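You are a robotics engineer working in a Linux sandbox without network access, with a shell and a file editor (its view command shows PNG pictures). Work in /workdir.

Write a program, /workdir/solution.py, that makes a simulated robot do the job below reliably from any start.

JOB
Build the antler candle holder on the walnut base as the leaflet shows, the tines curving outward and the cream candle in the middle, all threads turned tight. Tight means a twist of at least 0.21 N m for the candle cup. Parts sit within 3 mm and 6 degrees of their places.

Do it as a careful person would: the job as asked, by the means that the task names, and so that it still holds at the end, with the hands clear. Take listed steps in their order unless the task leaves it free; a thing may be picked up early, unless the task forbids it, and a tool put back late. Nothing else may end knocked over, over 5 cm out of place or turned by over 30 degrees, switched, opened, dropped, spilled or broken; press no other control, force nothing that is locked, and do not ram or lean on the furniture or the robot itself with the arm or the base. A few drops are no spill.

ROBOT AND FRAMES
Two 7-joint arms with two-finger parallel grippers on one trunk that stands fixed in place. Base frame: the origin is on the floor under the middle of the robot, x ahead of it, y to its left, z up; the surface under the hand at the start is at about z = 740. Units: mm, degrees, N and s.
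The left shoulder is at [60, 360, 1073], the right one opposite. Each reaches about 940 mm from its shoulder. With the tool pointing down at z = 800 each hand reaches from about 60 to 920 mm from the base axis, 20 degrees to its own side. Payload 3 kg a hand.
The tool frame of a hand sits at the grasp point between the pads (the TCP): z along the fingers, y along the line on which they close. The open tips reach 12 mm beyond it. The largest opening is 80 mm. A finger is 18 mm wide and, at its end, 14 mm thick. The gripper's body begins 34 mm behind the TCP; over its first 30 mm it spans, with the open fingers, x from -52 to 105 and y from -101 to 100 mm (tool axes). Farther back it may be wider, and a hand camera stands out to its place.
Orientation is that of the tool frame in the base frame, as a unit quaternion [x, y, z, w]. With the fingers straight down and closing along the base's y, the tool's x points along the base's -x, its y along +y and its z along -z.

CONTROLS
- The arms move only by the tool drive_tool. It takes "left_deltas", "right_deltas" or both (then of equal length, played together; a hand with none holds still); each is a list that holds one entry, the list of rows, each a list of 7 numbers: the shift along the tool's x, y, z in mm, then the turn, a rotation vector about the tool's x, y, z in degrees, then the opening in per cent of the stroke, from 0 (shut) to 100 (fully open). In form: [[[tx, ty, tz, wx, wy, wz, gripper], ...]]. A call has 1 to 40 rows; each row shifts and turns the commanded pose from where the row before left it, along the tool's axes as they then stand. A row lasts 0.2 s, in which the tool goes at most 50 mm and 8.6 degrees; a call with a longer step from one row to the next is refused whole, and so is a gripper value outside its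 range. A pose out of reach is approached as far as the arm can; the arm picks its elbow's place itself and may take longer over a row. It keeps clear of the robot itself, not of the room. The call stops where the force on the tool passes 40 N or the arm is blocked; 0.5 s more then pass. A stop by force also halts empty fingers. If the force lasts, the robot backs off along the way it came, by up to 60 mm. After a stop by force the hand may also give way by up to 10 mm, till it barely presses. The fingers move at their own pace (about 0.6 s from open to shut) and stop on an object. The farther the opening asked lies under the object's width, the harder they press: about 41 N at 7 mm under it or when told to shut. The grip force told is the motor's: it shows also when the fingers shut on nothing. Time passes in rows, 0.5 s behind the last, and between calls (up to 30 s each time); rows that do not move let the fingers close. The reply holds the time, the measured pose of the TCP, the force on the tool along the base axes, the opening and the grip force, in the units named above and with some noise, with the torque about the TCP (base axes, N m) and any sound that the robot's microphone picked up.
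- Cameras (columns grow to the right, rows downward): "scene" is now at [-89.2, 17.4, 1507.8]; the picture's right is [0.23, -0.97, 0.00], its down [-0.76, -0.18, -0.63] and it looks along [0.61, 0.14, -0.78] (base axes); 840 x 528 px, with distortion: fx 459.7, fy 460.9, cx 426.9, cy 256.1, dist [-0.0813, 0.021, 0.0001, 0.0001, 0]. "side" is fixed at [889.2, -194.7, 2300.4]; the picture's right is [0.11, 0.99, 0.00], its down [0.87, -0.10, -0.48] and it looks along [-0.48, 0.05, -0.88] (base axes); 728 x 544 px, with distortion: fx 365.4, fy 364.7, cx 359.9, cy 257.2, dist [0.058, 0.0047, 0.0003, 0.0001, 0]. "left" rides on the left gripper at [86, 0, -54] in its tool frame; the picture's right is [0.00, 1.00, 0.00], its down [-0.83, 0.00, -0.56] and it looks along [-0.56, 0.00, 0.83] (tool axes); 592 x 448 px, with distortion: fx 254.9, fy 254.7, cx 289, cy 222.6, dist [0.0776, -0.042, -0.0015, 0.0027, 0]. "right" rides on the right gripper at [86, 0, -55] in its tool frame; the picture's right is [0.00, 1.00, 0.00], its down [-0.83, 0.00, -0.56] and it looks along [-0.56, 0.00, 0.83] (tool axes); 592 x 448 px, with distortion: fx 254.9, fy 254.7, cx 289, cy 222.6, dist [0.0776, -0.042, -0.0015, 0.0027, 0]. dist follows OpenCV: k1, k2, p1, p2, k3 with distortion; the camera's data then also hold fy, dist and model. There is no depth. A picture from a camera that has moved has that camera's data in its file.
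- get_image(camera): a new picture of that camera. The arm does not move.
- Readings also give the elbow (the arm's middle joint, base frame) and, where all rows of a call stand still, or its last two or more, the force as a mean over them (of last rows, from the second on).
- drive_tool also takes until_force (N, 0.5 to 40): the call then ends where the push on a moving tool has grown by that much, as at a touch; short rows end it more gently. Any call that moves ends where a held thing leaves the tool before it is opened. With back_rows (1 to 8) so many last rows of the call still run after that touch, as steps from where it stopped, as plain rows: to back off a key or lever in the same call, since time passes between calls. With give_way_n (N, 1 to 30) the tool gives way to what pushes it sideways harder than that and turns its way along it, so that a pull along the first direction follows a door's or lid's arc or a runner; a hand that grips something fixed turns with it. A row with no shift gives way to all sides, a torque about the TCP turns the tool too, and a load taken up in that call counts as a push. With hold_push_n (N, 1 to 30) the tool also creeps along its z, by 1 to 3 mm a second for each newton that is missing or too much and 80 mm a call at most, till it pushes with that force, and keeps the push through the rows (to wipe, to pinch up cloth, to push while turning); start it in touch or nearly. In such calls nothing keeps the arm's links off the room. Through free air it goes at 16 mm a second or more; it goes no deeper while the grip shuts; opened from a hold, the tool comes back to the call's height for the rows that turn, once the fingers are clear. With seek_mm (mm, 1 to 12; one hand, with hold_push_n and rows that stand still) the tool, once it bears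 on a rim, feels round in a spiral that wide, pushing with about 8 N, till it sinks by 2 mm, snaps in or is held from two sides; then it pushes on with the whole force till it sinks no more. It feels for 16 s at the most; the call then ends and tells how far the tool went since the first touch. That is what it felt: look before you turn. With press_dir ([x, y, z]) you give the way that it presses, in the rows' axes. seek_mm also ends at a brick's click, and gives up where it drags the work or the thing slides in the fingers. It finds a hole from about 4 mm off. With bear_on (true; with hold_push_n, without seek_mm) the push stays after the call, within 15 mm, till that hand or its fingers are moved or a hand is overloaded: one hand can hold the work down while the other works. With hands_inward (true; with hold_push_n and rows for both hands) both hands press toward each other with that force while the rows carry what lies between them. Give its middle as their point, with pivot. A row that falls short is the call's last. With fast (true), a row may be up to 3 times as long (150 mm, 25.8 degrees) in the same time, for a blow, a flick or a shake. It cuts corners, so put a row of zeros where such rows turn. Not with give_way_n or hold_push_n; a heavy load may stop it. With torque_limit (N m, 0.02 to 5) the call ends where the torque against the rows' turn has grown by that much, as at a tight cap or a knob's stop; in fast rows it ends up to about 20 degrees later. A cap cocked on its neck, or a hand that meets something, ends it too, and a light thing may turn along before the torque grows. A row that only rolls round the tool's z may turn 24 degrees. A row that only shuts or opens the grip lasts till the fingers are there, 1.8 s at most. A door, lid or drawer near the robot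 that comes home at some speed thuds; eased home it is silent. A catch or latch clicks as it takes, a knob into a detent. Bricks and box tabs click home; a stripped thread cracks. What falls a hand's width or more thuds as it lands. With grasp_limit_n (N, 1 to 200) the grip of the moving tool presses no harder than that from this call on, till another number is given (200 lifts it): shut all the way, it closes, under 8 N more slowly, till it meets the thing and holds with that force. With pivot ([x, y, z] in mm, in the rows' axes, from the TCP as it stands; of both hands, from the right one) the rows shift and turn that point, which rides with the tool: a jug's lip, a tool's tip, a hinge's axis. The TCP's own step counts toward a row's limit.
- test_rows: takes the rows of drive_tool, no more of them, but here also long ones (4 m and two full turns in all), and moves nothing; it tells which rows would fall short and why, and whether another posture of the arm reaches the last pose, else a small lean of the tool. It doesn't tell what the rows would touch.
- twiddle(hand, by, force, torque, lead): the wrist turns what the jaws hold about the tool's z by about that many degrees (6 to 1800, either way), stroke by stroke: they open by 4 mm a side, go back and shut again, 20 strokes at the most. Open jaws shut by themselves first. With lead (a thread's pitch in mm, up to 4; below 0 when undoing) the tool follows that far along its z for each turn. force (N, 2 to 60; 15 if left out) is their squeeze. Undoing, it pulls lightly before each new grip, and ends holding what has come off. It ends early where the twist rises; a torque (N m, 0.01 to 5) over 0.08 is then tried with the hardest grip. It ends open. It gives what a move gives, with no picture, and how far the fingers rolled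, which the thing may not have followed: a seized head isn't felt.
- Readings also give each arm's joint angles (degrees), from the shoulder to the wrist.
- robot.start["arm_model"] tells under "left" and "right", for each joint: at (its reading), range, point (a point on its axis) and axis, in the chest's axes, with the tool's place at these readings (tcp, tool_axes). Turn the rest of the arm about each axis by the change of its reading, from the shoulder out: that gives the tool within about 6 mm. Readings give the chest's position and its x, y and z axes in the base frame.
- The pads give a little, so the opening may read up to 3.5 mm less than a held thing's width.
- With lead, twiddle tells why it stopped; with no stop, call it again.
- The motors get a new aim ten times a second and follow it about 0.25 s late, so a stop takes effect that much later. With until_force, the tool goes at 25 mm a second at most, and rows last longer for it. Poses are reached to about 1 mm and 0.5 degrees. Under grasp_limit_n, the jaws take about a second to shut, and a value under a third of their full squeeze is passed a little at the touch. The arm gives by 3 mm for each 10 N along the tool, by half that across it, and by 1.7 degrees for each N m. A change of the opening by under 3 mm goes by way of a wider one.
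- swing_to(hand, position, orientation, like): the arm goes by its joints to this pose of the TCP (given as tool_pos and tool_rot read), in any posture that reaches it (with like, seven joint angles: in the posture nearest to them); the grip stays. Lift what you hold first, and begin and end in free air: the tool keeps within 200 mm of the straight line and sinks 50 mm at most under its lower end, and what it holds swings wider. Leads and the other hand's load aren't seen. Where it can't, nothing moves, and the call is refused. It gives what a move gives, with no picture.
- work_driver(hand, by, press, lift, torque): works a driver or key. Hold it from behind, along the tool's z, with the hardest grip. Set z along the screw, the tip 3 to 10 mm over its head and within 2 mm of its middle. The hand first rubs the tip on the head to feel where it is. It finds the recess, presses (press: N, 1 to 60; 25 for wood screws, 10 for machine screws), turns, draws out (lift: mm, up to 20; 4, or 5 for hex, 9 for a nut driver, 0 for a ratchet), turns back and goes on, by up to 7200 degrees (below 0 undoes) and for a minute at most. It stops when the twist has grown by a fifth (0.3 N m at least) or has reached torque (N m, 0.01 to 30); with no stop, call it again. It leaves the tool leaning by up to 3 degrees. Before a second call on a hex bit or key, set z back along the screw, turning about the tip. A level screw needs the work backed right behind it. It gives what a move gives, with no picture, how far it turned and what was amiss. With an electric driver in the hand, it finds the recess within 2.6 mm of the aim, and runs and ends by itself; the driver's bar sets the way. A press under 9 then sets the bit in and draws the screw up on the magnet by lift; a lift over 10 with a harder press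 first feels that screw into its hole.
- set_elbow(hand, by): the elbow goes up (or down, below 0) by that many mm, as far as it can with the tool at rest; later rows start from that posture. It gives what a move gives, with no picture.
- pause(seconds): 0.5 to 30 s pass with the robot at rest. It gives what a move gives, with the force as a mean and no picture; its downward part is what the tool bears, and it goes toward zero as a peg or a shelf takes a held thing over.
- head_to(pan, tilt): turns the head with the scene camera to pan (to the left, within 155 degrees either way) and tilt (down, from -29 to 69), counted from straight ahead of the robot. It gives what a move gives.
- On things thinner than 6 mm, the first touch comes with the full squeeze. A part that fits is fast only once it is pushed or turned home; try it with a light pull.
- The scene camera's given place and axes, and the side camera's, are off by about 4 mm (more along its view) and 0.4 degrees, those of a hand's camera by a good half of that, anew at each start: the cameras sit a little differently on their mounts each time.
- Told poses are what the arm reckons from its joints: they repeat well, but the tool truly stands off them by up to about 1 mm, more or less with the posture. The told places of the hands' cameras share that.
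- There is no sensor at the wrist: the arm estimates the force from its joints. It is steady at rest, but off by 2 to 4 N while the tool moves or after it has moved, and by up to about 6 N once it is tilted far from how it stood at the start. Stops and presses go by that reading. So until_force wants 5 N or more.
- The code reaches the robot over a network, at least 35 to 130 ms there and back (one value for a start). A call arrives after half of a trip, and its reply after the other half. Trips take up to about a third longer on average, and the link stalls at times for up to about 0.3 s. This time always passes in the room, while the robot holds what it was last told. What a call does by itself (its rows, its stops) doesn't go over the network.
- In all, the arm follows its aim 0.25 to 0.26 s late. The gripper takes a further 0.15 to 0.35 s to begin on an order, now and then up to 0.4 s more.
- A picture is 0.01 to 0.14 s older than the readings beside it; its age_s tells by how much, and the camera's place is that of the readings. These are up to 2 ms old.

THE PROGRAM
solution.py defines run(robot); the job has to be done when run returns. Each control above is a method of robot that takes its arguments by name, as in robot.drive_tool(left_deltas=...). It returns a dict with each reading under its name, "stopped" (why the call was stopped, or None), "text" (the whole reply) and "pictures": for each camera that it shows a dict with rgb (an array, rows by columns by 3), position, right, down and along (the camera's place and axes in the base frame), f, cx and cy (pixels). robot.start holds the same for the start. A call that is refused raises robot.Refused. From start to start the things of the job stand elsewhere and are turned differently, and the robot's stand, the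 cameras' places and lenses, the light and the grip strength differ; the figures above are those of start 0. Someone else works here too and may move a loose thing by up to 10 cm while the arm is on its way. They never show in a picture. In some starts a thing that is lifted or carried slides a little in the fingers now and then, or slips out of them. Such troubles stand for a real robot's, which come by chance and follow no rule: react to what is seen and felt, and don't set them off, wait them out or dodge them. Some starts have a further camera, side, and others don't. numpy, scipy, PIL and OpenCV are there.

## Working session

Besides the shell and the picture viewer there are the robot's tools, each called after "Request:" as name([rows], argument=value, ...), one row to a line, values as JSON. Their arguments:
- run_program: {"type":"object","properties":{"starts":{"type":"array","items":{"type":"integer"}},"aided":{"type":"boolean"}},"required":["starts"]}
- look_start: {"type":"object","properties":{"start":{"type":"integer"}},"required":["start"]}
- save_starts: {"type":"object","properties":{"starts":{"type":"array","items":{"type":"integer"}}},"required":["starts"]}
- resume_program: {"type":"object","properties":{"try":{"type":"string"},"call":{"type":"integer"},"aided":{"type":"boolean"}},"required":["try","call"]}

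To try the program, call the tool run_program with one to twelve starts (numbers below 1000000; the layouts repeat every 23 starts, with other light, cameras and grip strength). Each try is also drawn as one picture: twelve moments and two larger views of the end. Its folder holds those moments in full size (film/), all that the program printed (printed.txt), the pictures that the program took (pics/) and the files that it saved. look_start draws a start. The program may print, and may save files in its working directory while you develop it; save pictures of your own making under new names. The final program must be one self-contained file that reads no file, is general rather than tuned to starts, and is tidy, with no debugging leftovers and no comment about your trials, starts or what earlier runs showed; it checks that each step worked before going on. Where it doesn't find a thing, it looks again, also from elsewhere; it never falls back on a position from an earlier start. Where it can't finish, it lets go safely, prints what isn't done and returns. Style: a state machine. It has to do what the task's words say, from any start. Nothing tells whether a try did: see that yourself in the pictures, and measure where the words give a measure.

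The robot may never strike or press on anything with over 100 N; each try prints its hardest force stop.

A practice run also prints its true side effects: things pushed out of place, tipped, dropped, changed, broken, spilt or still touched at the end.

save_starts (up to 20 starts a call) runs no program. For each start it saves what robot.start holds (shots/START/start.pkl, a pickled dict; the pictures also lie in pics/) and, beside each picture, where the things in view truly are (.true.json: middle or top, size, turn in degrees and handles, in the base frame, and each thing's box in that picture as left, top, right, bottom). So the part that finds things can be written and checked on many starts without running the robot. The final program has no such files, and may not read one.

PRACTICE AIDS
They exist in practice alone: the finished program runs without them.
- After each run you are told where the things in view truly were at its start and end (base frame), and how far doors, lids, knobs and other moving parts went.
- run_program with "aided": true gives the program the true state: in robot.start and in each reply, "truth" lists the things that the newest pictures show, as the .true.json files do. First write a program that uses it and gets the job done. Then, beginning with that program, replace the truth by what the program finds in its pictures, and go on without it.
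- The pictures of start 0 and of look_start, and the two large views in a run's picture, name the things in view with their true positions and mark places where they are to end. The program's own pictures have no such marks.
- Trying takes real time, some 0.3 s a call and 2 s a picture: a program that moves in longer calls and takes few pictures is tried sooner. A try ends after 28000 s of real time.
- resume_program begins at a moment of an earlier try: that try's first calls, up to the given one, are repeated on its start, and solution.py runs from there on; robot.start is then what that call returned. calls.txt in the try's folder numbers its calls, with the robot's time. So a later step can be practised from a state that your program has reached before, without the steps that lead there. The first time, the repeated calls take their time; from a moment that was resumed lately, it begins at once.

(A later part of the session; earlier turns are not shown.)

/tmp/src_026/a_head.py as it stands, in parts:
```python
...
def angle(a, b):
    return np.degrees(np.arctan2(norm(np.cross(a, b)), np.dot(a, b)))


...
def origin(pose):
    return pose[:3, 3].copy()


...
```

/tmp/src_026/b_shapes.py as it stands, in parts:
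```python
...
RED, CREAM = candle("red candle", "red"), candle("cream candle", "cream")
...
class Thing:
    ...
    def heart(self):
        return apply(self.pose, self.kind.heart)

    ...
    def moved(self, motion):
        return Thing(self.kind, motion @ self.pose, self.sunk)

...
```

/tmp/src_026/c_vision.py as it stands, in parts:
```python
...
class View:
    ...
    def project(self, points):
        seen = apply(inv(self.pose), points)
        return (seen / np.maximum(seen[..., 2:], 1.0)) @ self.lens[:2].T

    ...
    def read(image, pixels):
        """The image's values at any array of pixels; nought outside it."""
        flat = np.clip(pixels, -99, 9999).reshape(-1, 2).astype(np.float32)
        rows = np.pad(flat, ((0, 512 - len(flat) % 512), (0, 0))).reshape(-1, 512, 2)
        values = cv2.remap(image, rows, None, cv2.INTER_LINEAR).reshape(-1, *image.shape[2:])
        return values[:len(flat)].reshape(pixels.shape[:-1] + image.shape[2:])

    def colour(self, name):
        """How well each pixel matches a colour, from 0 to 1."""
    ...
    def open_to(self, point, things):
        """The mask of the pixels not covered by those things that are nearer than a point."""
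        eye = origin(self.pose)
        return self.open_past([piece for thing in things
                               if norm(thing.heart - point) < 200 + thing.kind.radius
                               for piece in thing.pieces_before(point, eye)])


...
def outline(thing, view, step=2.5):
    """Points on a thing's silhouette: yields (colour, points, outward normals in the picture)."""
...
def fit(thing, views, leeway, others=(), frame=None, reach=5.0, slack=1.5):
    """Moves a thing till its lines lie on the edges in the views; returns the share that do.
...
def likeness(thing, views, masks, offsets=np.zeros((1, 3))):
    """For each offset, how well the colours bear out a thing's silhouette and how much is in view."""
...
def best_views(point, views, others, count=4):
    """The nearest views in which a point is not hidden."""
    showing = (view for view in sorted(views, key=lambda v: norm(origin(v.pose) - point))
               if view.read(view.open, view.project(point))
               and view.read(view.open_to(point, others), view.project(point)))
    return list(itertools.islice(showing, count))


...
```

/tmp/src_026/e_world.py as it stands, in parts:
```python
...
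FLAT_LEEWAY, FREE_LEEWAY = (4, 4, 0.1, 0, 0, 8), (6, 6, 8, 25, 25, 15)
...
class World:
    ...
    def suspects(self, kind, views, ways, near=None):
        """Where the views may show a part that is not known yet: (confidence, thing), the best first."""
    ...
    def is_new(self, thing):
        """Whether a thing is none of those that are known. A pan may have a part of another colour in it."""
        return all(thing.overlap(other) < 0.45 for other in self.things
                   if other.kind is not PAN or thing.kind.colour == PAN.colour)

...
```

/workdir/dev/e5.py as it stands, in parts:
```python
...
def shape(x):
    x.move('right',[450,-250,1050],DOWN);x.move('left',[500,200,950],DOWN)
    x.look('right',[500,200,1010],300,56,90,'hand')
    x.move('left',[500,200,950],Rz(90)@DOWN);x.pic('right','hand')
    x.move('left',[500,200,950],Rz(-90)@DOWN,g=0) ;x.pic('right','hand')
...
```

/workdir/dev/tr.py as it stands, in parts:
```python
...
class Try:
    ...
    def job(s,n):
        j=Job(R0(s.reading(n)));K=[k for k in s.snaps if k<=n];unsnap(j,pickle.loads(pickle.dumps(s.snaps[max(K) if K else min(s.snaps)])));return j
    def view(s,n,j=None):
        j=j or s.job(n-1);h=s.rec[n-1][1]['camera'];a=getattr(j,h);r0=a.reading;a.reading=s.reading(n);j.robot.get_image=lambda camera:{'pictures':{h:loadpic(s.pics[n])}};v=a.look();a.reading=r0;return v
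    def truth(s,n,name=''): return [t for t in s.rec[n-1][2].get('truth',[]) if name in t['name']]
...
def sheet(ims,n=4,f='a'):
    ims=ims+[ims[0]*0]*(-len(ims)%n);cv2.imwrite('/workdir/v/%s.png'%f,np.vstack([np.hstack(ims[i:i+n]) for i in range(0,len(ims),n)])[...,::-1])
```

```bash
cd /workdir; cat dev/src/c_vision.py; cat dev/u3.py
```

```text
# ----------------------------------------------------------------------------- pictures

CAMERA_MOUNT = np.array([[0, -0.8267, -0.5627, 85.65], [1, 0, 0, 0],
                         [0, -0.5627, 0.8267, -54.7], [0, 0, 0, 1]])
FINGER = [np.vstack([box((-9, 9), (0, 14.2), (-7, 8.4)), box((-4, 4), (0, 14.2), (12,))]),
          np.vstack([box((-9, 9), (8, 15.5), (-7,)), box((-9, 9), (17, 26.5), (-23,))]),
          box((-10, 10), (12, 26.5), (-34, -23))]
PALM = box((-18, 18), (-100, 100), (-40, -35))
# Edges of a finger that its camera sees: two ends and the way to the brighter side.
FINGER_EDGES = [((9, 9.2, -5), (9, 9.2, 1), Y), ((9, 9.2, 1), (9, 9.2, 6.5), Y),
                ((9, 14.2, -5), (9, 14.2, 6.5), -Y),
                ((9, 1, 8.9), (9, 7.5, 8.9), Z), ((-9, 1.5, -5.7), (-9, 7, -5.7), -Z)]
# Ranges of log(R/G) and log(B/G), counted from the colour of the table.
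COLOURS = {"table": ((-0.2, 0.07), (-0.25, 0.1)), "bone": ((0.1, 0.32), (-0.48, 0.13)),
           "cream": ((0.1, 0.26), (-0.2, 0.1)), "wood": ((0.24, 0.6), (-0.42, 0.12)),
           "brass": ((0.12, 2.0), (-4, -0.45)), "red": ((0.6, 4), (-0.42, 0.5))}
TABLE_TINT, RACK_TINT = (-1, 0.095), (0.218, 0.31)
EDGE_WEIGHTS, DEEPEST_YELLOW = np.array([3.0, 1.0, 0.7]), -0.75


class View:
    """A picture without lens distortion, with its camera's pose (x right, y down, z ahead)."""

    def __init__(self, picture):
        self.pose = np.eye(4)
        self.pose[:3] = np.stack([picture[k] for k in ("right", "down", "along", "position")], 1)
        self.lens = np.array([[picture["f"], 0, picture["cx"]],
                              [0, picture.get("fy", picture["f"]), picture["cy"]], [0, 0, 1.0]])
        rgb = np.asarray(picture["rgb"], np.float32)
        maps = cv2.initUndistortRectifyMap(self.lens, np.array(picture.get("dist", [0.0] * 5)),
                                           None, self.lens, rgb.shape[1::-1], cv2.CV_32FC1)
        self.rgb = cv2.remap(rgb, *maps, cv2.INTER_CUBIC, borderMode=cv2.BORDER_REPLICATE)
        self.open = cv2.remap(np.ones(rgb.shape[:2], np.uint8), *maps, cv2.INTER_NEAREST)
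        red, green, blue = np.log(cv2.GaussianBlur(self.rgb, (0, 0), 0.7).clip(0) + 4).T
        self.tone = np.ascontiguousarray(np.array([red - green, blue - green, green]).T)
        self.colours = {}
        self.tool = self.opening = None

    def project(self, points):
        seen = apply(inv(self.pose), points)
        return (seen / np.maximum(seen[..., 2:], 1.0)) @ self.lens[:2].T

    @staticmethod
    def read(image, pixels):
        """The image's values at any array of pixels; nought outside it."""
        flat = np.clip(pixels, -99, 9999).reshape(-1, 2).astype(np.float32)
        rows = np.pad(flat, ((0, 512 - len(flat) % 512), (0, 0))).reshape(-1, 512, 2)
        values = cv2.remap(image, rows, None, cv2.INTER_LINEAR).reshape(-1, *image.shape[2:])
        return values[:len(flat)].reshape(pixels.shape[:-1] + image.shape[2:])

    def colour(self, name):
        """How well each pixel matches a colour, from 0 to 1."""
        if name not in self.colours:
            (a0, a1), (b0, b1) = COLOURS[name]
            a, b = self.tone[..., 0], self.tone[..., 1]
            inside = np.minimum.reduce([a - a0, a1 - a, (b - b0) / 2, (b1 - b) / 2])
            self.colours[name] = np.clip(0.5 + inside / 0.06, 0, 1)
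            if name == "bone":
                self.colours[name][self.expanse(a > 0.25, *RACK_TINT)] = 0
        return self.colours[name]

    def expanse(self, mask, least_tint, most_tint):
        """The large connected areas within a mask that have a certain tint."""
        tint = cv2.GaussianBlur(self.tone[..., 0] + self.tone[..., 1] / 2, (0, 0), 1.0)
        labels, _ = ndimage.label(mask & (tint > least_tint) & (tint < most_tint))
        return (labels > 0) & (np.bincount(labels.ravel())[labels] > 1800)

    def bare_table(self):
        """The mask of the open table, without the patches that are seen through hollow things."""
        return self.expanse(self.colour("table") * self.open > 0.6, *TABLE_TINT).astype(np.uint8)

    def shows_table(self, points):
        return self.read(self.bare_table, self.project(points)) > 0

    def open_past(self, pieces):
        """The mask of the pixels that these convex bodies do not cover."""
        covered = np.zeros_like(self.open)
        for corners in pieces:
            hull = cv2.convexHull(np.clip(self.project(corners), -9999, 9999).astype(np.float32))
            cv2.fillConvexPoly(covered, np.round(hull).astype(np.int32), 1)
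        return self.open & ~cv2.dilate(covered, np.ones((5, 5), np.uint8))

    def open_to(self, point, things):
        """The mask of the pixels not covered by those things that are nearer than a point."""
        eye = origin(self.pose)
        return self.open_past([piece for thing in things
                               if norm(thing.heart - point) < 200 + thing.kind.radius
                               for piece in thing.pieces_before(point, eye)])


def hand_pieces(opening):
    return [PALM] + [(piece + opening / 2 * Y) * (1, side, 1) for piece in FINGER for side in (1, -1)]


def mount_error(views, opening):
    """How far a hand's camera sits off its nominal mount, judged by where it sees the fingers."""
    view, light = views[0], np.mean([v.rgb.mean(2) for v in views], 0)
    light = cv2.GaussianBlur(np.sqrt(light.clip(0)), (0, 0), 0.7)
    points, brighter = [], []
    for (a, b, way), side in itertools.product(FINGER_EDGES, (1, -1)):
        points.extend((np.linspace(a, b, 6) + opening / 2 * Y) * (1, side, 1))
        brighter.extend([way * (1, side, 1)] * 6)
    tool = view.pose @ inv(CAMERA_MOUNT)
    best = np.zeros(3)
    for step, count, across in ((0.8, 12, 0.9), (0.25, 6, 0.5), (0.06, 6, 0.5)):
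        tries = best + box(*[step * np.arange(-count, count + 1)] * 3)
        bright, dark = (view.read(light, view.project(apply(
            tool, np.add(points, np.multiply(brighter, s)) - tries[:, None]))) for s in (across, -across))
        best = tries[np.argmax((bright - dark).mean(1))]
    return best


# ----------------------------------------------------------------------------- fitting

def outline(thing, view, step=2.5):
    """Points on a thing's silhouette: yields (colour, points, outward normals in the picture)."""
    hulls = []
    for (colour, _), corners in zip(thing.kind.pieces, thing.pieces):
        pixels = view.project(corners)
        order = cv2.convexHull(pixels.astype(np.float32), returnPoints=False).ravel()
        order = np.r_[order, order[0]]
        sides = np.diff(pixels[order], axis=0)
        normals = unit(sides)[:, ::-1] * (1, -1)
        hulls.append((colour, corners[order], np.r_[0, np.cumsum(norm(sides, axis=1))], normals,
                      np.sum(normals * pixels[order[1:]], 1)))
    for colour, corners, way, normals, _ in hulls:
        count = int(np.clip(way[-1] / step, 4, 150))
        at = np.interp((np.arange(count) + 0.5) / count * way[-1], way, np.arange(len(way)))
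        side = np.minimum(at.astype(int), len(normals) - 1)
        points = corners[side] + (at - side)[:, None] * (corners[side + 1] - corners[side])
        beyond = view.project(points) + 0.7 * normals[side]
        free = np.all([(beyond @ n.T > d).any(1) for c, _, _, n, d in hulls if c == colour], 0)
        free &= (points - origin(thing.pose)) @ thing.axis > thing.sunk
        yield colour, points[free], normals[side][free]


def mark_lines(thing, view):
    """Points on the marks that face the camera, in the form that outline gives."""
    for centre, radius, side in thing.kind.marks:
        if side * unit(origin(view.pose) - apply(thing.pose, centre)) @ thing.axis > 0.25:
            points = apply(thing.pose, ring(radius, 0) + centre)
            pixels = view.project(points)
            along = unit(np.roll(pixels, -1, 0) - np.roll(pixels, 1, 0))
            yield "mark", points, along[:, ::-1] * (-side, side)


def find_edges(thing, view, mask, reach):
    """For each visible point of the model's lines, how far off the edge is in the picture.

    Returns the points, their normals, the offsets in pixels, how clear each edge is (0 to 1) and
    which of the points are on marks.
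    """
    steps = np.arange(-reach - 2, reach + 2.01, 0.5)
    at = steps[4:-4]
    found = []
    for colour, points, normals in itertools.chain(outline(thing, view), mark_lines(thing, view)):
        line = view.project(points)[:, None] + steps[:, None] * normals[:, None]
        seen = view.read(mask, line[:, abs(steps) <= 1.5]).all(1)
        line = line[seen]
        tone = view.read(view.tone, line).clip((-np.inf, DEEPEST_YELLOW, -np.inf))
        change = tone[:, 6:-2] - tone[:, 2:-6]
        if colour == "mark":
            light = np.exp(tone[..., 2] + tone[..., 0])
            strength = 2 * (light[:, 6:-2] - light[:, 2:-6]).clip(0) / light.mean(1, keepdims=True)
        else:
            match = view.read(view.colour(colour), line)
            strength = (norm(change * EDGE_WEIGHTS, axis=2) * (0.2 + 0.8 * match[:, :-8])
                        * (1 - 0.75 * match[:, 8:]))
        peak = np.argmax(strength * (1 - 0.4 * (at / reach) ** 2), 1)
        top = strength[np.arange(len(peak)), peak]
        crest = (strength - 0.6 * top[:, None]).clip(0) * (abs(at - at[peak, None]) < 1.6) + 1e-9
        found.append((points[seen], normals[seen], crest @ at / crest.sum(1), np.minimum(top / 0.3, 1),
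                      np.full(len(top), colour == "mark")))
    return [np.concatenate(column) for column in zip(*found)]


def fit(thing, views, leeway, others=(), frame=None, reach=5.0, slack=1.5):
    """Moves a thing till its lines lie on the edges in the views; returns the share that do.

    leeway is how far it may plausibly be off along and about the axes of frame (the base's axes
    at its heart if left out). Views after the first may each be off by slack pixels or so.
    """
    frame = shift(thing.heart) if frame is None else frame
    rest = inv(frame) @ thing.pose
    masks = [view.open_to(thing.heart, [o for o in others if o is not thing]) for view in views]
    stiffness = 1 / np.maximum(np.r_[leeway, 0, 0, [slack] * (2 * len(views) - 2)], 1e-3) ** 2
    moved = np.zeros(len(stiffness))
    for span in (reach, reach, max(3.0, reach // 2), 3.0, 2.0, 2.0, 2.0):
        system, pull = np.diag(stiffness), -stiffness * moved
        agreed, marks = [], []
        centre = origin(frame) + frame[:3, :3] @ moved[:3]
        for i, (view, mask) in enumerate(zip(views, masks)):
            slip = slice(6 + 2 * i, 8 + 2 * i)
            view.lens[:2, 2] += moved[slip]
            points, normals, offsets, clear, on_mark = find_edges(thing, view, mask, span)
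            view.lens[:2, 2] -= moved[slip]
            pixels = view.project(points)
            slope = np.stack([np.sum((view.project(points + 0.1 * axis) - pixels) * normals, 1)
                              for axis in frame[:3, :3].T], 1) * 10
            rows = np.zeros((len(points), len(moved)))
            rows[:, :3], rows[:, slip] = slope, normals
            rows[:, 3:6] = np.radians(np.cross((points - centre) @ frame[:3, :3], slope))
            weight = clear / (1 + (offsets / (0.4 * span)) ** 2) ** 2
            system += rows.T * weight @ rows
            pull += rows.T @ (weight * offsets)
            agreed.extend((abs(offsets) < np.maximum(1.0, 0.7 * norm(slope, axis=1))) * clear)
            marks.extend(on_mark)
        moved += np.linalg.solve(system, pull)
        thing.pose = frame @ shift(moved[:3]) @ turn(moved[3:6]) @ rest
    share = sum(agreed) / max(len(agreed), 20)
    return min(share, np.mean(agreed, where=marks) + 0.2) if sum(marks) >= 20 else share


def best_fit(guesses, *arguments, doubt=0.0, **options):
    """Fits several guesses of a thing, the likeliest first; returns the best (agreement, thing).

    Any but the first has to agree better by doubt.
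    """
    return max(((fit(thing, *arguments, **options) - 0.02 * rank - doubt * (rank > 0), thing)
                for rank, thing in enumerate(guesses)), key=lambda pair: pair[0])


def likeness(thing, views, masks, offsets=np.zeros((1, 3))):
    """For each offset, how well the colours bear out a thing's silhouette and how much is in view."""
    total = count = shown = 0
    for view, mask in zip(views, masks):
        lines = [line[1:] for line in outline(thing, view, 4.0) if line[0] == thing.kind.colour]
        points, normals = (np.concatenate(column) for column in zip(*lines))
        slide = view.project(thing.heart + offsets) - view.project(thing.heart)
        pixels = view.project(points) + slide[:, None]
        scale = view.lens[0, 0] / apply(inv(view.pose), thing.heart)[2]
        margin = normals * max(2.0, 2.5 * scale, 0.05 * (thing.kind.radius - 30) * scale)
        inner, outer = pixels - margin, pixels + 1.4 * margin
        own, table = view.colour(thing.kind.colour), view.colour("table")
        seen = view.read(mask, inner) * view.read(mask, outer)
        score = view.read(own, inner) * (1 - 0.8 * view.read(own, outer)) - view.read(table, inner)
        total, count, shown = total + (seen * score).sum(1), count + seen.sum(1), max(shown, len(points))
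    return total / np.maximum(count, 0.5 * shown + 1), count / (shown + 1)


def locate(thing, views, leeway, others, radius=9.0):
    """Finds a thing again near where it was; returns the confidence, a half if it is hidden."""
    masks = [view.open_to(thing.heart, others) for view in views]
    if likeness(thing, views, masks)[1][0] < 0.3:
        return 0.5
    steps = np.arange(-radius, radius + 0.1, 1.5)
    offsets = box(steps, steps, (0,))
    scores, _ = likeness(thing, views, masks, offsets)
    thing.pose = shift(offsets[np.argmax(scores - 0.01 * norm(offsets, axis=1))]) @ thing.pose
    return (fit(thing, views, leeway, others) + likeness(thing, views, masks)[0][0]) / 2


def best_views(point, views, others, count=4):
    """The nearest views in which a point is not hidden."""
    showing = (view for view in sorted(views, key=lambda v: norm(origin(v.pose) - point))
               if view.read(view.open, view.project(point))
               and view.read(view.open_to(point, others), view.project(point)))
    return list(itertools.islice(showing, count))


def search(rests, views, places, allowed, others, leeway):
    """Looks for a part in any of its resting poses at the allowed places of a grid.

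    Returns (confidence, thing) for each likely spot, the best first.
    """
    kind = rests[0].kind
    hearts = places * (1, 1, 0) + rests[0].heart[2] * Z
    taller = [piece for other in others for piece in other.pieces if piece[:, 2].max() > hearts[0, 0, 2]]
    seen = own = table = 0
    for view in views:
        pixels = view.project(hearts)
        match = view.open * view.colour(kind.colour)
        seen += view.read(np.maximum(match, view.open_past(taller)), pixels)
        own += view.read(match, pixels)
        table += view.read(view.open * view.colour("table"), pixels)
    seeds = allowed & (own > 0.4 * seen) & (table < 0.25 * seen)
    if kind.colour == "wood":
        seeds = (ndimage.uniform_filter(seeds * 1.0, 33) > 0.4) & ndimage.minimum_filter(table <= 0.4 * seen, 27)
    labels, count = ndimage.label(ndimage.uniform_filter(seeds * 1.0, 3) > 0.7)
    found = []
    for label in range(1, count + 1):
        spots = hearts[labels == label]
        centre = spots[np.argmin(norm(spots - spots.mean(0), axis=1))]
        near = best_views(centre, views, others)
        if len(spots) < 3 or not near:
            continue
        masks = [view.open_to(centre, others) for view in near]
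        offsets = spots - centre
        if len(spots) > 400:
            offsets = np.unique(np.round(offsets / 6), axis=0) * 6
        guesses = []
        for rest in rests:
            thing = rest.moved(shift(centre * (1, 1, 0)))
            scores, _ = likeness(thing, near[:3], masks, offsets)
            guesses.append((scores.max(), thing.moved(shift(offsets[scores.argmax()]))))
        guesses.sort(key=lambda guess: -guess[0])
        for score, thing in guesses[:8 if kind is TINE else 2]:
            if score > max(0.2, 0.6 * guesses[0][0]):
                edges = fit(thing, near, leeway, others)
                found.append(((edges + likeness(thing, near, masks)[0][0]) / 2, thing))
    return sorted(found, key=lambda find: -find[0])
from tr import *
import sys
def show(w,kind,V,ways,c,near=None):
    t0=time.time();S=[(a,t) for a,t in w.suspects(kind,V,ways,near)]
    return ' '.join('%.2f/d%.0f/t%.0f%s'%(a,norm(apply(t.pose,kind.height/2*Z)-c),angle(t.axis,Z),'' if w.is_new(t) else '!old') for a,t in S[:4])+' (%.0fs)'%(time.time()-t0)
for s,name,kind in [(24,'crown',CROWN),(27,'crown',CROWN),(40,'crown',CROWN),(32,'crown',CROWN),(43,'crown',CROWN),(29,'cup',CUP)]:
    T=Try('025_start%d'%s);L=open(T.f+'/log.txt').read().split('\n')
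    i=[k for k,l in enumerate(L) if 'DROP '+name in l][0]
    st=[(l.split()[1],int(l.split('call ')[1].split()[0])) for l in L[i:] if l.startswith('== ')]
    a=[n for k,n in st if k=='survey'][0];b=min(n for k,n in st if n>a)
    j=T.job(b);w=j.world;c=np.array([t for n in T.pics if a<n<=b for t in T.truth(n,name)][-1]['centre'])
    w.standing=[t for t in w.standing if not(t.kind is kind and norm(t.heart-c)<60)]
    V=[T.view(n,j) for n in sorted(T.pics) if a<n<=b]
    print(s,'survey fallen',show(w,kind,V,fallen_rests,c));print('   odd',show(w,kind,V,odd_rests,c))
    for (k,n),(k2,n2) in list(zip(st,st[1:]))[:22]:
        P=[p for p in sorted(T.pics) if n<p<=n2]
        if k=='seek' and P:
            V=[T.view(p,j) for p in P];p=apply(V[0].pose,210*Z)
            if p[2]>790:p=apply(V[0].pose,270*Z)
            print('   close',n,len(V),'off %.0f'%norm((p-c)[:2]),'|1:',show(w,kind,V[:1],fallen_rests,c,p)[:30],'|3:',show(w,kind,V,odd_rests,c,p)[:45])
```

```bash
cd /workdir; grep -n "^== " runs/027_start40/log.txt | tail -40; tail -5 runs/027_start40/printed.txt
```

```text
770:== choose left 1 red candle call 529 real 1586
771:== survey left 1 red candle call 529 real 1586
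791:== choose left 1 red candle call 545 real 1621
794:== pick left 1 red candle call 545 real 1621
804:== set_down left 1 red candle call 553 real 1644
812:== choose left 1 red candle call 560 real 1685
815:== pick left 1 red candle call 560 real 1685
825:== set_down left 1 red candle call 568 real 1707
833:== choose left 1 red candle call 575 real 1734
836:== pick left 1 red candle call 575 real 1734
844:== recover left 1 red candle call 580 real 1742
847:== choose left 1 red candle call 582 real 1746
848:== survey left 1 red candle call 582 real 1746
869:== choose left 1 red candle call 599 real 1780
871:== seek left 1 red candle call 599 real 1782
877:== choose left 1 red candle call 604 real 1797
879:== seek left 1 red candle call 604 real 1799
881:== choose left 1 red candle call 605 real 1804
883:== seek left 1 red candle call 605 real 1804
885:== recover left 1 red candle call 605 real 1804
886:== choose left 1 red candle call 605 real 1804
887:== survey left 1 red candle call 605 real 1804
906:== choose left 1 red candle call 620 real 1845
908:== seek left 1 red candle call 620 real 1847
914:== choose left 1 red candle call 625 real 1861
916:== seek left 1 red candle call 625 real 1863
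918:== choose left 1 red candle call 626 real 1868
920:== seek left 1 red candle call 626 real 1868
922:== recover left 1 red candle call 626 real 1868
923:== choose left 1 red candle call 626 real 1868
924:== survey left 1 red candle call 626 real 1868
943:== choose left 1 red candle call 641 real 1905
945:== seek left 1 red candle call 641 real 1907
951:== choose left 1 red candle call 646 real 1929
953:== seek left 1 red candle call 646 real 1930
955:== choose left 1 red candle call 647 real 1936
957:== seek left 1 red candle call 647 real 1936
959:== recover left 1 red candle call 647 real 1936
960:== choose left 1 red candle call 647 real 1936
961:== finish left 1 red candle call 647 real 1936
call 605 SEEK: no red candle is to be had
call 626 SEEK: no red candle is to be had
call 647 SEEK: no red candle is to be had
Not done: red candle
real 1936
```

```bash
cd /workdir/dev; cat > w1.py <<'E'
from tr import *
T=Try('027_start40')
a,b=582,599
j=T.job(b);w=j.world
V=[T.view(n,j) for n in sorted(T.pics) if a<n<=b]
for t in w.standing: print(t.kind.name,t.heart.round(),t.fallen)
print([ (t['name'],np.round(t['centre'])) for n in T.pics if a<n<=b for t in T.truth(n,'red')])
w.standing=[t for t in w.standing if t.kind is not RED]
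for c,t in w.suspects(RED,V,fallen_rests)[:8]: print(round(c,2),t.heart.round(),round(angle(t.axis,Z)),w.is_new(t))
p=np.array([481,20,775.])
ims=[]
for v in V:
    u=v.project(p).round().astype(int);print(u,origin(v.pose).round(), v.read(v.open,u*1.0), v.read(v.colour('red'),u*1.0),v.read(v.tone,u*1.0))
    im=np.pad(v.rgb.clip(0,255).astype(np.uint8),((200,200),(200,200),(0,0)))
    u=u.clip(-100,600)+200
    c=im[u[1]-60:u[1]+60,u[0]-60:u[0]+60]
    if c.shape[:2]==(120,120): ims.append(cv2.resize(c,(300,300)))
sheet(ims)
E
python w1.py; sed -n 825,885p ../runs/027_start40/log.txt | cut -c1-170
```

```text
base [616. 198. 778.] False
red candle [788. 418. 790.] False
cream candle [648. 419. 790.] False
pan [790.  76. 745.] False
pan [660. -13. 745.] False
cup [791. 258. 761.] False
cup [697. 303. 761.] False
sleeve [ 902. -115.  760.] False
tine [900. 462. 748.] False
tine [523. 506. 748.] False
tine [784. 560. 748.] False
sleeve [645. -14. 758.] True
rack [717. 451. 764.] False
red candle [ 739. -471.  785.] False
[]
0.8 [788. 419. 790.] 0 True
0.64 [ 739. -471.  785.] 0 True
0.57 [482.  21. 785.] 0 True
0.57 [ 706. -392.  751.] 90 True
0.55 [ 671. -429.  751.] 90 True
0.54 [ 667. -574.  751.] 90 True
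0.5 [ 647. -574.  751.] 90 True
0.44 [789. 419. 811.] 0 True
[167 176] [ 429.  179. 1111.] 1 1.0 [ 1.16 -0.09  2.94]
[485 175] [ 429. -236. 1110.] 1 1.0 [ 1.34 -0.05  2.99]
[127 -78] [ 679.  180. 1110.] 0 0.0 [0. 0. 0.]
[549 -80] [ 679. -236. 1110.] 0 0.0 [0. 0. 0.]
[-115  -78] [ 679.  420. 1111.] 0 0.0 [0. 0. 0.]
[332  -4] [ 619.  -26. 1110.] 0 0.0 [0. 0. 0.]
[135 424] [ 779.  546. 1111.] 1 0.0 [0.22 0.02 4.34]
[324 175] [ 430.  -26. 1109.] 1 1.0 [1.21 0.02 3.31]
[270 424] [ 518.  547. 1111.] 1 1.0 [ 1.15 -0.05  2.96]
== set_down left 1 red candle call 568 real 1707
569 l swi 0 t 1006.0 p [486.   20.6 850. ] F [-1  1  0] Tz -0.12 w 20.5 40 q 26 40 6 95 18 86 -156 ey 237
570 l dri 17 until_for=6.0 t 1010.0 p [486.5  20.5 800.4] F [0 1 1] Tz -0.14 w 20.5 40 q 25 45 7 93 18 82 -157 ey 230
571 l dri 1 t 1011.2 p [485.9  20.3 799.7] F [2 1 0] Tz -0.16 w 37.4 0 q 25 45 7 93 18 81 -157 ey 230
572 l dri 5 t 1013.5 p [499.7  20.5 852.9] F [-2  0  0] Tz -0.16 w 37.4 0 q 24 42 7 91 17 87 -155 ey 240
573 l swi 0 t 1015.2 p [533.1  20.4 896.6] F [-1  1  0] Tz -0.09 w 37.4 0 q 30 23 4 113 5 52 -149 ey 254
574 l dri 1 t 1016.6 p [533.   20.3 896.6] F [-1  1  0] Tz -0.07 w 79.8 0 q 30 23 4 113 5 52 -149 ey 254
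575 pic left
== choose left 1 red candle call 575 real 1734
    known [([453.0, 20.0, 751.0], 90, 3)]
    chose red candle [452.9  20.2 750.8] left SET_DOWN lean 28 open 37  skew -0 h 60
== pick left 1 red candle call 575 real 1734
576 l dri 1 t 1018.5 p [533.   20.3 896.6] F [-1  0  0] Tz -0.09 w 37.2 0 q 30 23 4 113 5 52 -149 ey 254
577 l swi 0 t 1019.6 p [477.1  20.7 810.5] F [-1 -2  2] Tz -0.21 w 37.2 0 q 30 33 4 111 16 60 -154 ey 232
578 pic left
    locate red candle 0.57 at [452.7  21.1 750.8] moved [-0.1  0.9 -0. ] turn [-0.   0.  -5.1]
579 l dri 4 t 1021.1 p [474.7  20.  799.7] F [ 0 -1  2] Tz -0.21 w 37.2 0 q 31 35 5 110 14 60 -157 ey 228
580 l dri 9 until_for=9.0 t 1022.7 p [472.1  20.5 783.3] F [1 1 1] Tz -0.13 w 37.2 0 q 30 36 5 110 14 58 -157 ey 225 stopped in row 5 (left hand): the force on the tool c
!! Setback('the fingers met something on the way to the red candle')
== recover left 1 red candle call 580 real 1742
581 l dri 4 t 1024.1 p [474.5  20.1 799.8] F [-2  0 -1] Tz -0.25 w 37.2 0 q 30 35 5 110 14 60 -157 ey 229
582 l dri 4 t 1025.5 p [474.9  19.9 844.7] F [0 0 0] Tz -0.08 w 37.2 0 q 30 30 6 111 13 64 -156 ey 241
== choose left 1 red candle call 582 real 1746
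== survey left 1 red candle call 582 real 1746
583 l swi 0 t 1029.9 p [439.5 421.2 999.5] F [0 0 0] Tz -0.07 w 37.2 0 q -5 -23 -4 154 -2 49 -8 ey 361
584 r swi 0 t 1032.0 p [ 498.2 -238.5 1035.4] F [0 0 0] Tz -0.08 w 79.8 0 q 13 -5 1 128 4 72 12 ey -346
585 l swi 0 t 1033.9 p [ 498.5  180.8 1034.7] F [-1  0  1] Tz -0.03 w 37.2 0 q 19 -2 2 124 5 72 18 ey 335
586 l dri 1 t 1035.6 p [ 498.6  180.8 1034.8] F [ 0 -1  0] Tz -0.1 w 79.6 0 q 18 -2 2 124 5 72 18 ey 335
587 pic left
588 pic right
589 l dri 9 t 1038.1 p [ 748.7  181.1 1034.5] F [0 0 0] Tz -0.05 w 79.6 0 q 14 47 0 51 4 97 14 ey 293
589 r dri 9 t 1038.1 p [ 748.5 -239.  1035. ] F [-1  0  0] Tz -0.02 w 79.8 0 q 10 42 -1 59 3 94 9 ey -315
590 pic left
591 pic right
592 l dri 9 t 1040.6 p [ 748.6  421.2 1034.6] F [-2 -1  1] Tz -0.1 w 79.6 0 q 0 40 -8 62 3 92 -7 ey 371
592 r dri 9 t 1040.6 p [ 688.4  -28.6 1035.5] F [ 1 -1  0] Tz 0.06 w 79.8 0 q 24 44 4 56 4 93 26 ey -243
593 pic left
594 pic right
595 l dri 14 t 1044.2 p [ 780.4  476.7 1035.1] F [ 0 -1  0] Tz -0.06 w 79.6 0 q -7 34 1 75 -17 70 -90 ey 386
595 r dri 14 t 1044.2 p [ 498.9  -28.9 1034.9] F [0 0 2] Tz 0.1 w 79.8 0 q 27 9 8 110 8 73 32 ey -290
596 pic left
597 pic right
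598 l dri 9 t 1046.7 p [ 519.8  477.4 1034.8] F [-1 -2  2] Tz -0.06 w 79.6 0 q -10 -11 0 138 -19 52 -88 ey 364
599 pic left
== choose left 1 red candle call 599 real 1780
    known [([739.0, -471.0, 785.0], 0, 136)]
== seek left 1 red candle call 599 real 1782
600 r swi 0 t 1053.2 p [ 389.7 -520.1 1020.5] F [0 0 0] Tz -0.16 w 79.8 0 q -22 -29 -4 155 -2 53 -24 ey -336
601 l swi 0 t 1056.5 p [787.8 420.2 913.7] F [-2 -2  1] Tz -0.16 w 79.6 0 q -3 42 2 81 -20 58 -81 ey 372
602 pic left
603 l swi 0 t 1059.1 p [742.  444.2 900.7] F [-1 -1  0] Tz -0.07 w 79.6 0 q -14 32 6 102 4 38 -42 ey 407
604 pic left
== choose left 1 red candle call 604 real 1797
    known [([739.0, -471.0, 785.0], 0, 136)]
== seek left 1 red candle call 604 real 1799
605 l swi 0 t 1063.6 p [ 439.9  420.5 1000.1] F [-2 -2  1] Tz -0.04 w 79.6 0 q -6 -23 -4 154 -2 49 -8 ey 360
== choose left 1 red candle call 605 real 1804
    known []
== seek left 1 red candle call 605 real 1804
!! Setback('no red candle is to be had')
== recover left 1 red candle call 605 real 1804
```

View /workdir/v/a.png

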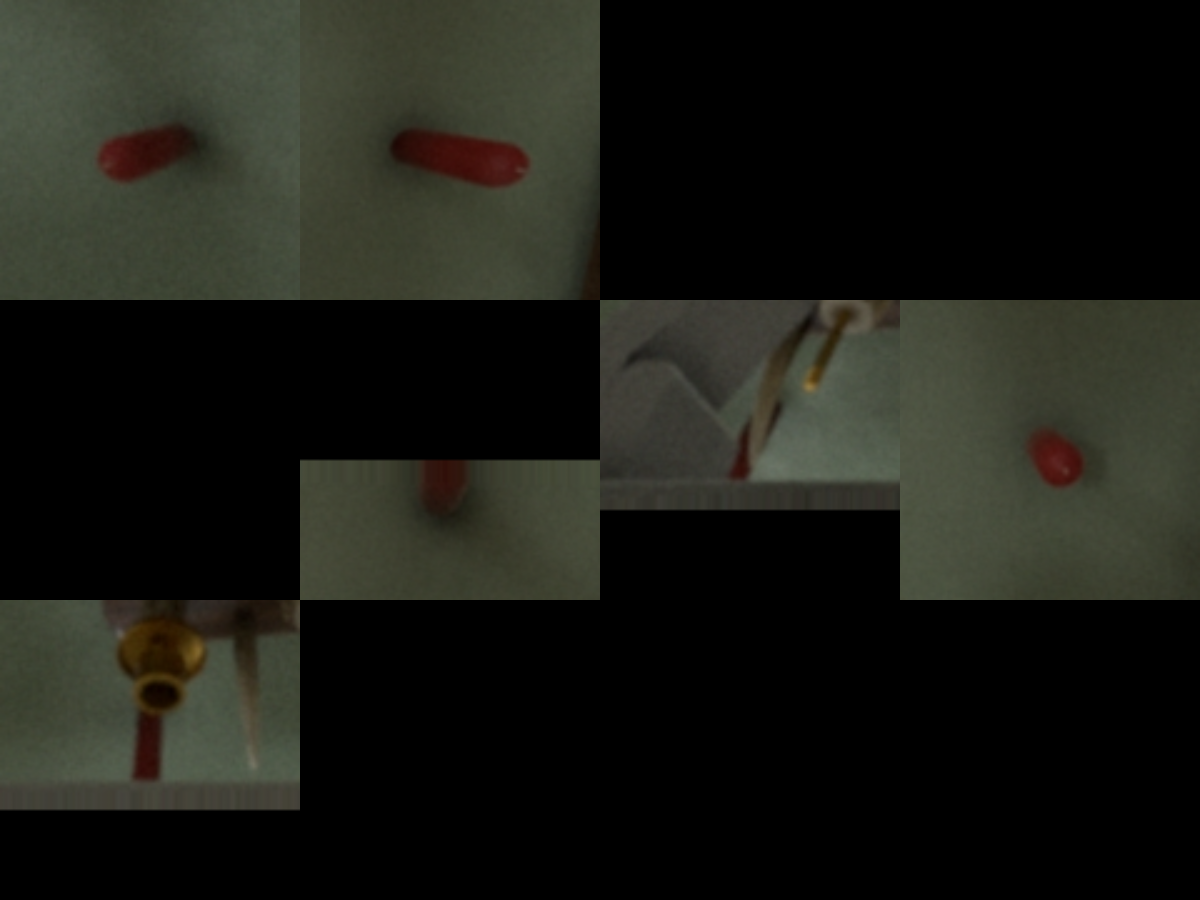

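```bash
cd /workdir/dev; cat > w1.py <<'E'
from tr import *
T=Try('027_start40')
a,b=582,599
print(sorted(T.snaps)[-12:])
j=T.job(b);w=j.world
V=[T.view(n,j) for n in sorted(T.pics) if a<n<=b]
print([ (t['name'],np.round(t['centre']),t.get('turn')) for n in (587,) for t in T.truth(n,'candle')])
w.standing=[t for t in w.standing if t.kind is not RED]
ims=[]
for c,t in w.suspects(RED,V,fallen_rests)[1:4]:
    near=best_views(t.heart,V,w.things);masks=[v.open_to(t.heart,w.things) for v in near]
    print(round(c,2),t.heart.round(),'like',[likeness(t,[v],[m])[0].round(2) for v,m in zip(near,masks)],'fit',[round(fit(t.moved(np.eye(4)),[v],FLAT_LEEWAY,w.things),2) for v in near], fit(t.moved(np.eye(4)),near,FLAT_LEEWAY,w.things))
    row=[]
    for v in near:
        u=v.project(t.heart).round().astype(int)
        im=np.pad(v.rgb.clip(0,255).astype(np.uint8),((200,200),(200,200),(0,0)))
        c=cv2.resize(im[u[1]+150:u[1]+250,u[0]+150:u[0]+250],(300,300))
        for _,p,_ in outline(t,v):
            for q in (v.project(p)-u+50.5)*3: cv2.circle(c,tuple(int(x) for x in q),1,(0,255,255),-1)
        row.append(c)
    ims+=row+[row[0]*0]*(4-len(row))
sheet(ims)
E
python w1.py; grep -n -i "candle" src/b_shapes.py
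```

```text
[575, 580, 582, 599, 604, 605, 620, 625, 626, 641, 646, 647]
[('candle', array([481.,  20., 778.]), None), ('candle', array([649., 420., 783.]), None), ('candle', array([789., 420., 783.]), None), ('candle cup', array([497., 185., 833.]), None)]
0.64 [ 739. -471.  785.] like [array([0.74]), array([0.64])] fit [np.float64(0.59), np.float64(0.55)] 0.5632944250079848
0.57 [482.  21. 785.] like [array([0.68]), array([0.53]), array([0.79]), array([0.34])] fit [np.float64(0.62), np.float64(0.41), np.float64(0.44), np.float64(0.4)] 0.5062895944374904
0.57 [ 706. -392.  751.] like [array([0.6]), array([0.68]), array([0.62]), array([0.65])] fit [np.float64(0.54), np.float64(0.61), np.float64(0.53), np.float64(0.5)] 0.5315752595961425
52:def candle(name, colour):
72:RED, CREAM = candle("red candle", "red"), candle("cream candle", "cream")
```

View /workdir/v/a.png

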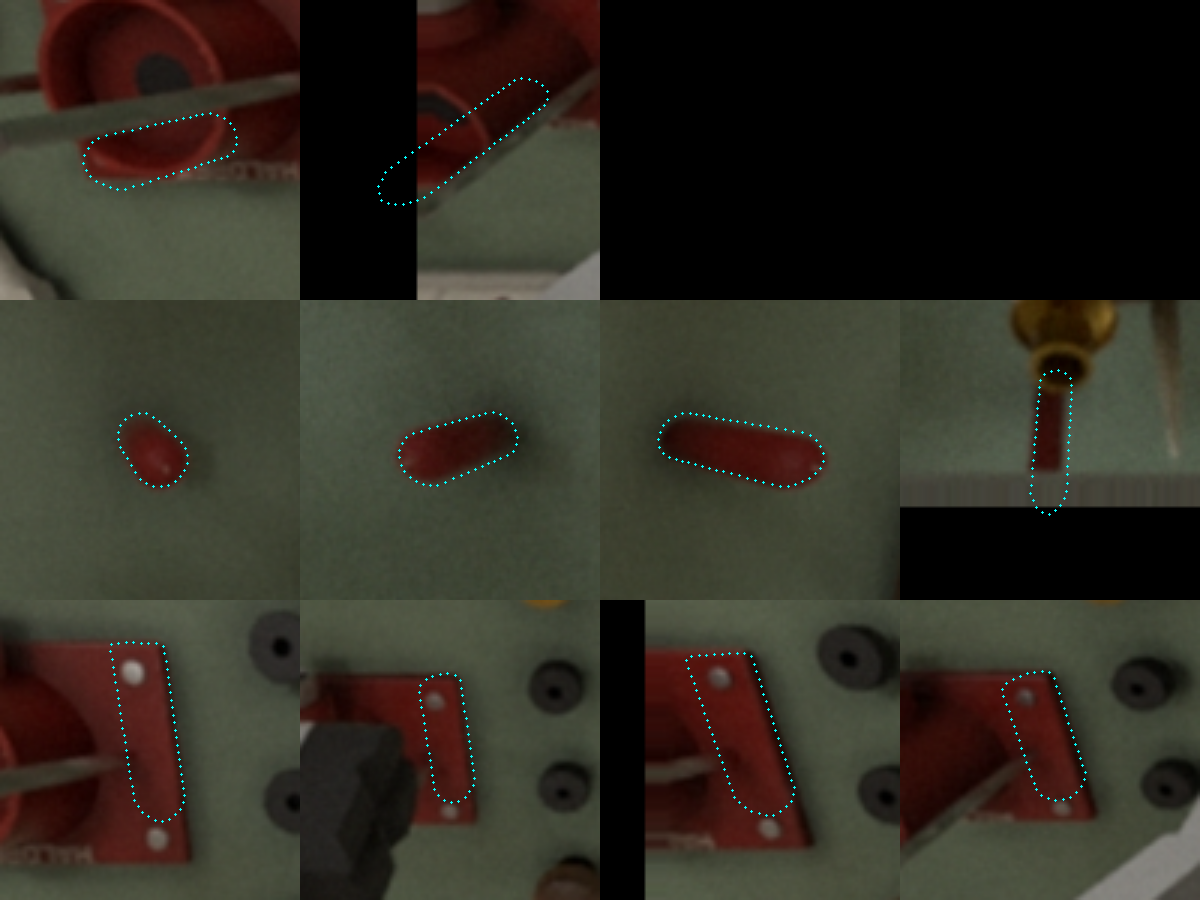

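```bash
cd /workdir/dev; sed -n 1,131p src/b_shapes.py; sed -n 791,824p ../runs/027_start40/log.txt | cut -c1-150
```

```text
# ----------------------------------------------------------------------------- the parts

class Kind:
    """The shape of a kind of part, with z along its axis as it is mounted.

    pieces are convex bodies as (colour, corners). marks are circles that are darker inside, as
    (centre, radius, 1 if it faces up or -1). heart is a point well inside, width what the jaws
    read on it.
    """

    def __init__(self, name, pieces, heart, marks=(), width=0.0, spacing=4.0):
        self.name, self.pieces, self.marks, self.width = name, pieces, marks, width
        self.heart = np.array(heart, float)
        self.colour = pieces[0][0]
        self.corners = np.vstack([corners for _, corners in pieces])
        self.cloud = np.vstack([skin(corners, spacing) for _, corners in pieces])
        self.faces = [ConvexHull(corners).equations for _, corners in pieces]
        self.height = self.corners[:, 2].max()
        self.radius = norm(self.corners - self.heart, axis=1).max()


STUDS = np.array([(-100, 0, 87), (100, 0, 87), (0, 0, 113.0)])
HOLES = box((-50, 50), (-27, 27), (40,))
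PEG_LENGTH = 18.0
# Along the tine from its shoulder to its tip: outward, up, radius.
TINE_LINE = np.array([(0, 0, 9.0), (0.6, 12, 8.8), (2.2, 24, 8.1), (5.4, 36, 7.3), (10.1, 47, 6.3),
                      (16.6, 57, 5.0), (24.2, 66, 3.4), (30.9, 73.4, 1.6)])


def tine_section(height):
    """The pose of the tine's cross-section at a height over its shoulder, and its radius."""
    out, up, radius = TINE_LINE.T
    slope = np.interp(height, up, np.r_[0, np.gradient(out, up)[1:]])
    centre = np.interp(height, up, out) * X + height * Z
    thickness = np.interp(height, up, radius) if height >= 0 else 4.8
    return shift(centre) @ turn(np.degrees(np.arctan(slope)) * Y), thickness


def tine_pieces():
    rings = [apply(pose, ring(r, 0, 16)) for pose, r in map(tine_section, TINE_LINE[:, 1])]
    body = [("bone", np.vstack(pair)) for pair in zip(rings, rings[1:])]
    return body + [("bone", lathe((3.9, -PEG_LENGTH), (4.8, 1 - PEG_LENGTH), (4.8, 0)))]


def bores(height, *radii):
    """The marks of a hole and the pith round it, at both ends of a piece of antler."""
    return [(z * Z, radius, side) for z, side in ((height + 0.3, 1), (-0.3, -1)) for radius in radii]


def candle(name, colour):
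    return Kind(name, [(colour, lathe((10, 0), (10.8, 1), (10.8, 67), (7.5, 73), (2, 77)))],
                heart=45 * Z, width=21.3)


BASE = Kind("base",
            [("wood", board(291, 95.8, (31.5, 7), (31.5, 35), (30, 38.5), (29.4, 2.1), (26.5, 40), (24.5, 0)))]
            + [("brass", lathe((3.9, 40), (3.9, top - 1), (3, top)) + x * X) for x, _, top in STUDS],
            heart=(20, 0, 38), marks=[(hole, 5.1, 1) for hole in HOLES])
RACK = Kind("rack", [("wood", board(216, 116, (3, 0), (3, 26)))], heart=24 * Z)
CROWN = Kind("crown", [("bone", lathe((16.5, 0), (23, 13), (16.5, 26)))], heart=15 * Z,
             marks=bores(26, 4.4, 9.6), width=45)
SLEEVE = Kind("sleeve", [("bone", lathe((15, 0), (15, 34)))], heart=20 * Z,
              marks=bores(34, 4.4, 9.2), width=29.7)
PAN = Kind("pan", [("brass", lathe((21, 0), (24.5, 3), (28, 11)))], heart=(12, 0, 5),
           marks=[(3.3 * Z, 4.3, 1), (0 * Z, 4.3, -1)], width=54.5)
CUP = Kind("cup", [("brass", lathe((14, 11), (14, 30))), ("brass", lathe((15, 30), (15, 32))),
                   ("brass", lathe((9.5, 0), (9.5, 11)))],
           heart=21 * Z, marks=[(32 * Z, 11.8, 1)], width=29)
TINE = Kind("tine", tine_pieces(), heart=(2.9, 0, 24))
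RED, CREAM = candle("red candle", "red"), candle("cream candle", "cream")


@dataclass(eq=False)
class Thing:
    """A part at a pose. What is below the height sunk, along its own axis, is in a hole."""

    kind: Kind
    pose: np.ndarray
    sunk: float = -np.inf

    @property
    def heart(self):
        return apply(self.pose, self.kind.heart)

    @property
    def axis(self):
        return self.pose[:3, 2]

    @property
    def fallen(self):
        """Whether it has to be stood up before it can be taken to its seat."""
        return self.kind is not TINE and self.axis[2] < 0.9

    @property
    def cloud(self):
        return apply(self.pose, self.kind.cloud)

    @property
    def pieces(self):
        return [apply(self.pose, corners) for _, corners in self.kind.pieces]

    def moved(self, motion):
        return Thing(self.kind, motion @ self.pose, self.sunk)

    def pieces_before(self, point, eye):
        """The pieces that can come between the eye and what lies round a point."""
        own_point, own_eye = apply(inv(self.pose), [point, eye])
        for corners, faces in zip(self.pieces, self.kind.faces):
            facing = faces[np.argmax(faces @ np.r_[own_point, 1]), :3]
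            if corners[:, 2].min() > point[2] or facing @ (own_eye - own_point) < 0:
                yield corners

    def overlap(self, other):
        """The share of this thing that coincides with the other."""
        if norm(self.heart - other.heart) > 200:
            return 0.0
        return np.mean(cKDTree(other.cloud).query(self.cloud[::3])[0] < 5)


def laid(kind, tilt, yaws, floor=TABLE, sunk=-np.inf):
    """A part resting on a floor with its heart over the origin, at each of several yaws."""
    things = [Thing(kind, turn(yaw * Z) @ tilt, sunk) for yaw in yaws]
    return [t.moved(shift(np.r_[-t.heart[:2], floor - apply(t.pose, kind.corners)[:, 2].min()]))
            for t in things]


def tine_lying(roll):
    """How a tine lies on the table, rolled by some degrees from lying on its back."""
    return turn((93.9 + 14.1 * np.cos(np.radians(roll))) * X) @ turn((90 + roll) * Z)
== choose left 1 red candle call 545 real 1621
    known [([484.0, 13.0, 751.0], 90, 148)]
    chose red candle [484.3  13.  750.8] right SET_DOWN lean 30 open 37  skew 0 h 60
== pick left 1 red candle call 545 real 1621
546 l swi 0 t 956.8 p [ 439.6  420.6 1000.1] F [-1  0  1] Tz -0.03 w 80.1 0 q -6 -23 -3 154 -2 49 -8 ey 360
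547 r dri 1 t 958.0 p [ 498.5  -28.9 1034.8] F [-1  0  2] Tz 0.06 w 37.7 0 q 27 9 8 110 8 73 32 ey -290
548 r swi 0 t 960.9 p [463.   25.8 810.6] F [1 1 0] Tz -0.19 w 37.7 0 q 50 28 -2 124 -55 36 -53 ey -192
549 pic right
    locate red candle 0.90 at [487.   11.7 750.8] moved [ 2.7 -1.3 -0. ] turn [0.  0.  0.9]
550 r dri 4 t 962.4 p [467.6  23.3 799.9] F [1 1 2] Tz -0.21 w 37.7 0 q 50 29 -2 123 -56 35 -52 ey -189
551 r dri 9 until_for=9.0 t 964.7 p [474.1  19.5 756.6] F [0 0 0] Tz -0.02 w 37.7 0 q 50 36 -4 120 -59 32 -49 ey -171
552 r dri 1 grasp_lim=200 t 965.9 p [474.1  19.6 756.5] F [0 0 0] Tz 0.04 w 20.5 40 q 50 36 -4 120 -60 32 -49 ey -171
553 r dri 5 t 967.5 p [466.   24.6 810.5] F [ 1 -1 -1] Tz 0.04 w 20.5 40 q 49 28 -2 123 -55 36 -53 ey -194
== set_down left 1 red candle call 553 real 1644
554 r swi 0 t 975.9 p [432.9   8.1 806.9] F [1 0 0] Tz -0.01 w 20.5 40 q 39 35 4 108 4 67 10 ey -199
555 r dri 18 until_for=6.0 t 980.0 p [432.2   7.7 756. ] F [-1  0  5] Tz -0.1 w 20.5 40 q 39 41 4 106 4 62 10 ey -186
556 r dri 1 t 981.2 p [432.7   7.5 755.5] F [ 1 -1  4] Tz 0.03 w 37.4 0 q 39 41 4 106 4 62 10 ey -186
557 r dri 5 t 982.8 p [440.7  11.7 809.7] F [0 0 0] Tz -0.02 w 37.7 0 q 38 36 4 105 4 68 10 ey -198
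558 r dri 5 t 984.4 p [418.8  -0.  873.9] F [0 0 0] Tz -0.04 w 37.7 0 q 40 18 5 124 3 53 12 ey -243
559 r dri 1 t 986.0 p [418.9  -0.  873.8] F [1 0 1] Tz 0.06 w 79.8 0 q 40 18 5 124 3 53 12 ey -243
560 pic right
== choose left 1 red candle call 560 real 1685
    known [([405.0, -9.0, 751.0], 90, -150)]
    chose red candle [404.7  -8.9 750.8] left SET_DOWN lean 45 open 37  skew 0 h 60
== pick left 1 red candle call 560 real 1685
561 r swi 0 t 989.4 p [ 389.4 -520.2 1020.3] F [ 1 -1  4] Tz 0.0 w 79.8 0 q -22 -29 -4 155 -2 53 -24 ey -336
562 l dri 1 t 991.0 p [ 439.7  420.6 1000.2] F [-2  1  3] Tz 0.02 w 36.9 0 q -6 -23 -3 154 -2 49 -8 ey 360
563 l swi 0 t 994.6 p [379.2 -22.7 809.9] F [ 0 -2  3] Tz -0.03 w 36.9 0 q 62 25 -1 130 -66 50 -33 ey 175
564 pic left
    locate red candle 0.96 at [402.8  -9.4 750.8] moved [-1.8 -0.5 -0. ] turn [-0.   0.  -0.1]
565 l dri 4 t 996.0 p [380.6 -22.3 799.2] F [ 0 -1  1] Tz -0.09 w 36.9 0 q 62 27 -2 130 -67 50 -32 ey 169
566 l dri 9 until_for=9.0 t 998.4 p [389.5 -16.8 756.2] F [0 0 1] Tz -0.06 w 36.9 0 q 62 34 -3 127 -71 47 -28 ey 147
567 l dri 1 grasp_lim=200 t 999.5 p [389.5 -16.9 756.2] F [0 0 1] Tz -0.01 w 20.5 41 q 62 34 -3 127 -71 47 -28 ey 147
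568 l dri 5 t 1001.1 p [377.8 -23.4 809.3] F [0 0 1] Tz -0.06 w 20.5 40 q 62 25 -1 130 -66 50 -33 ey 175
```

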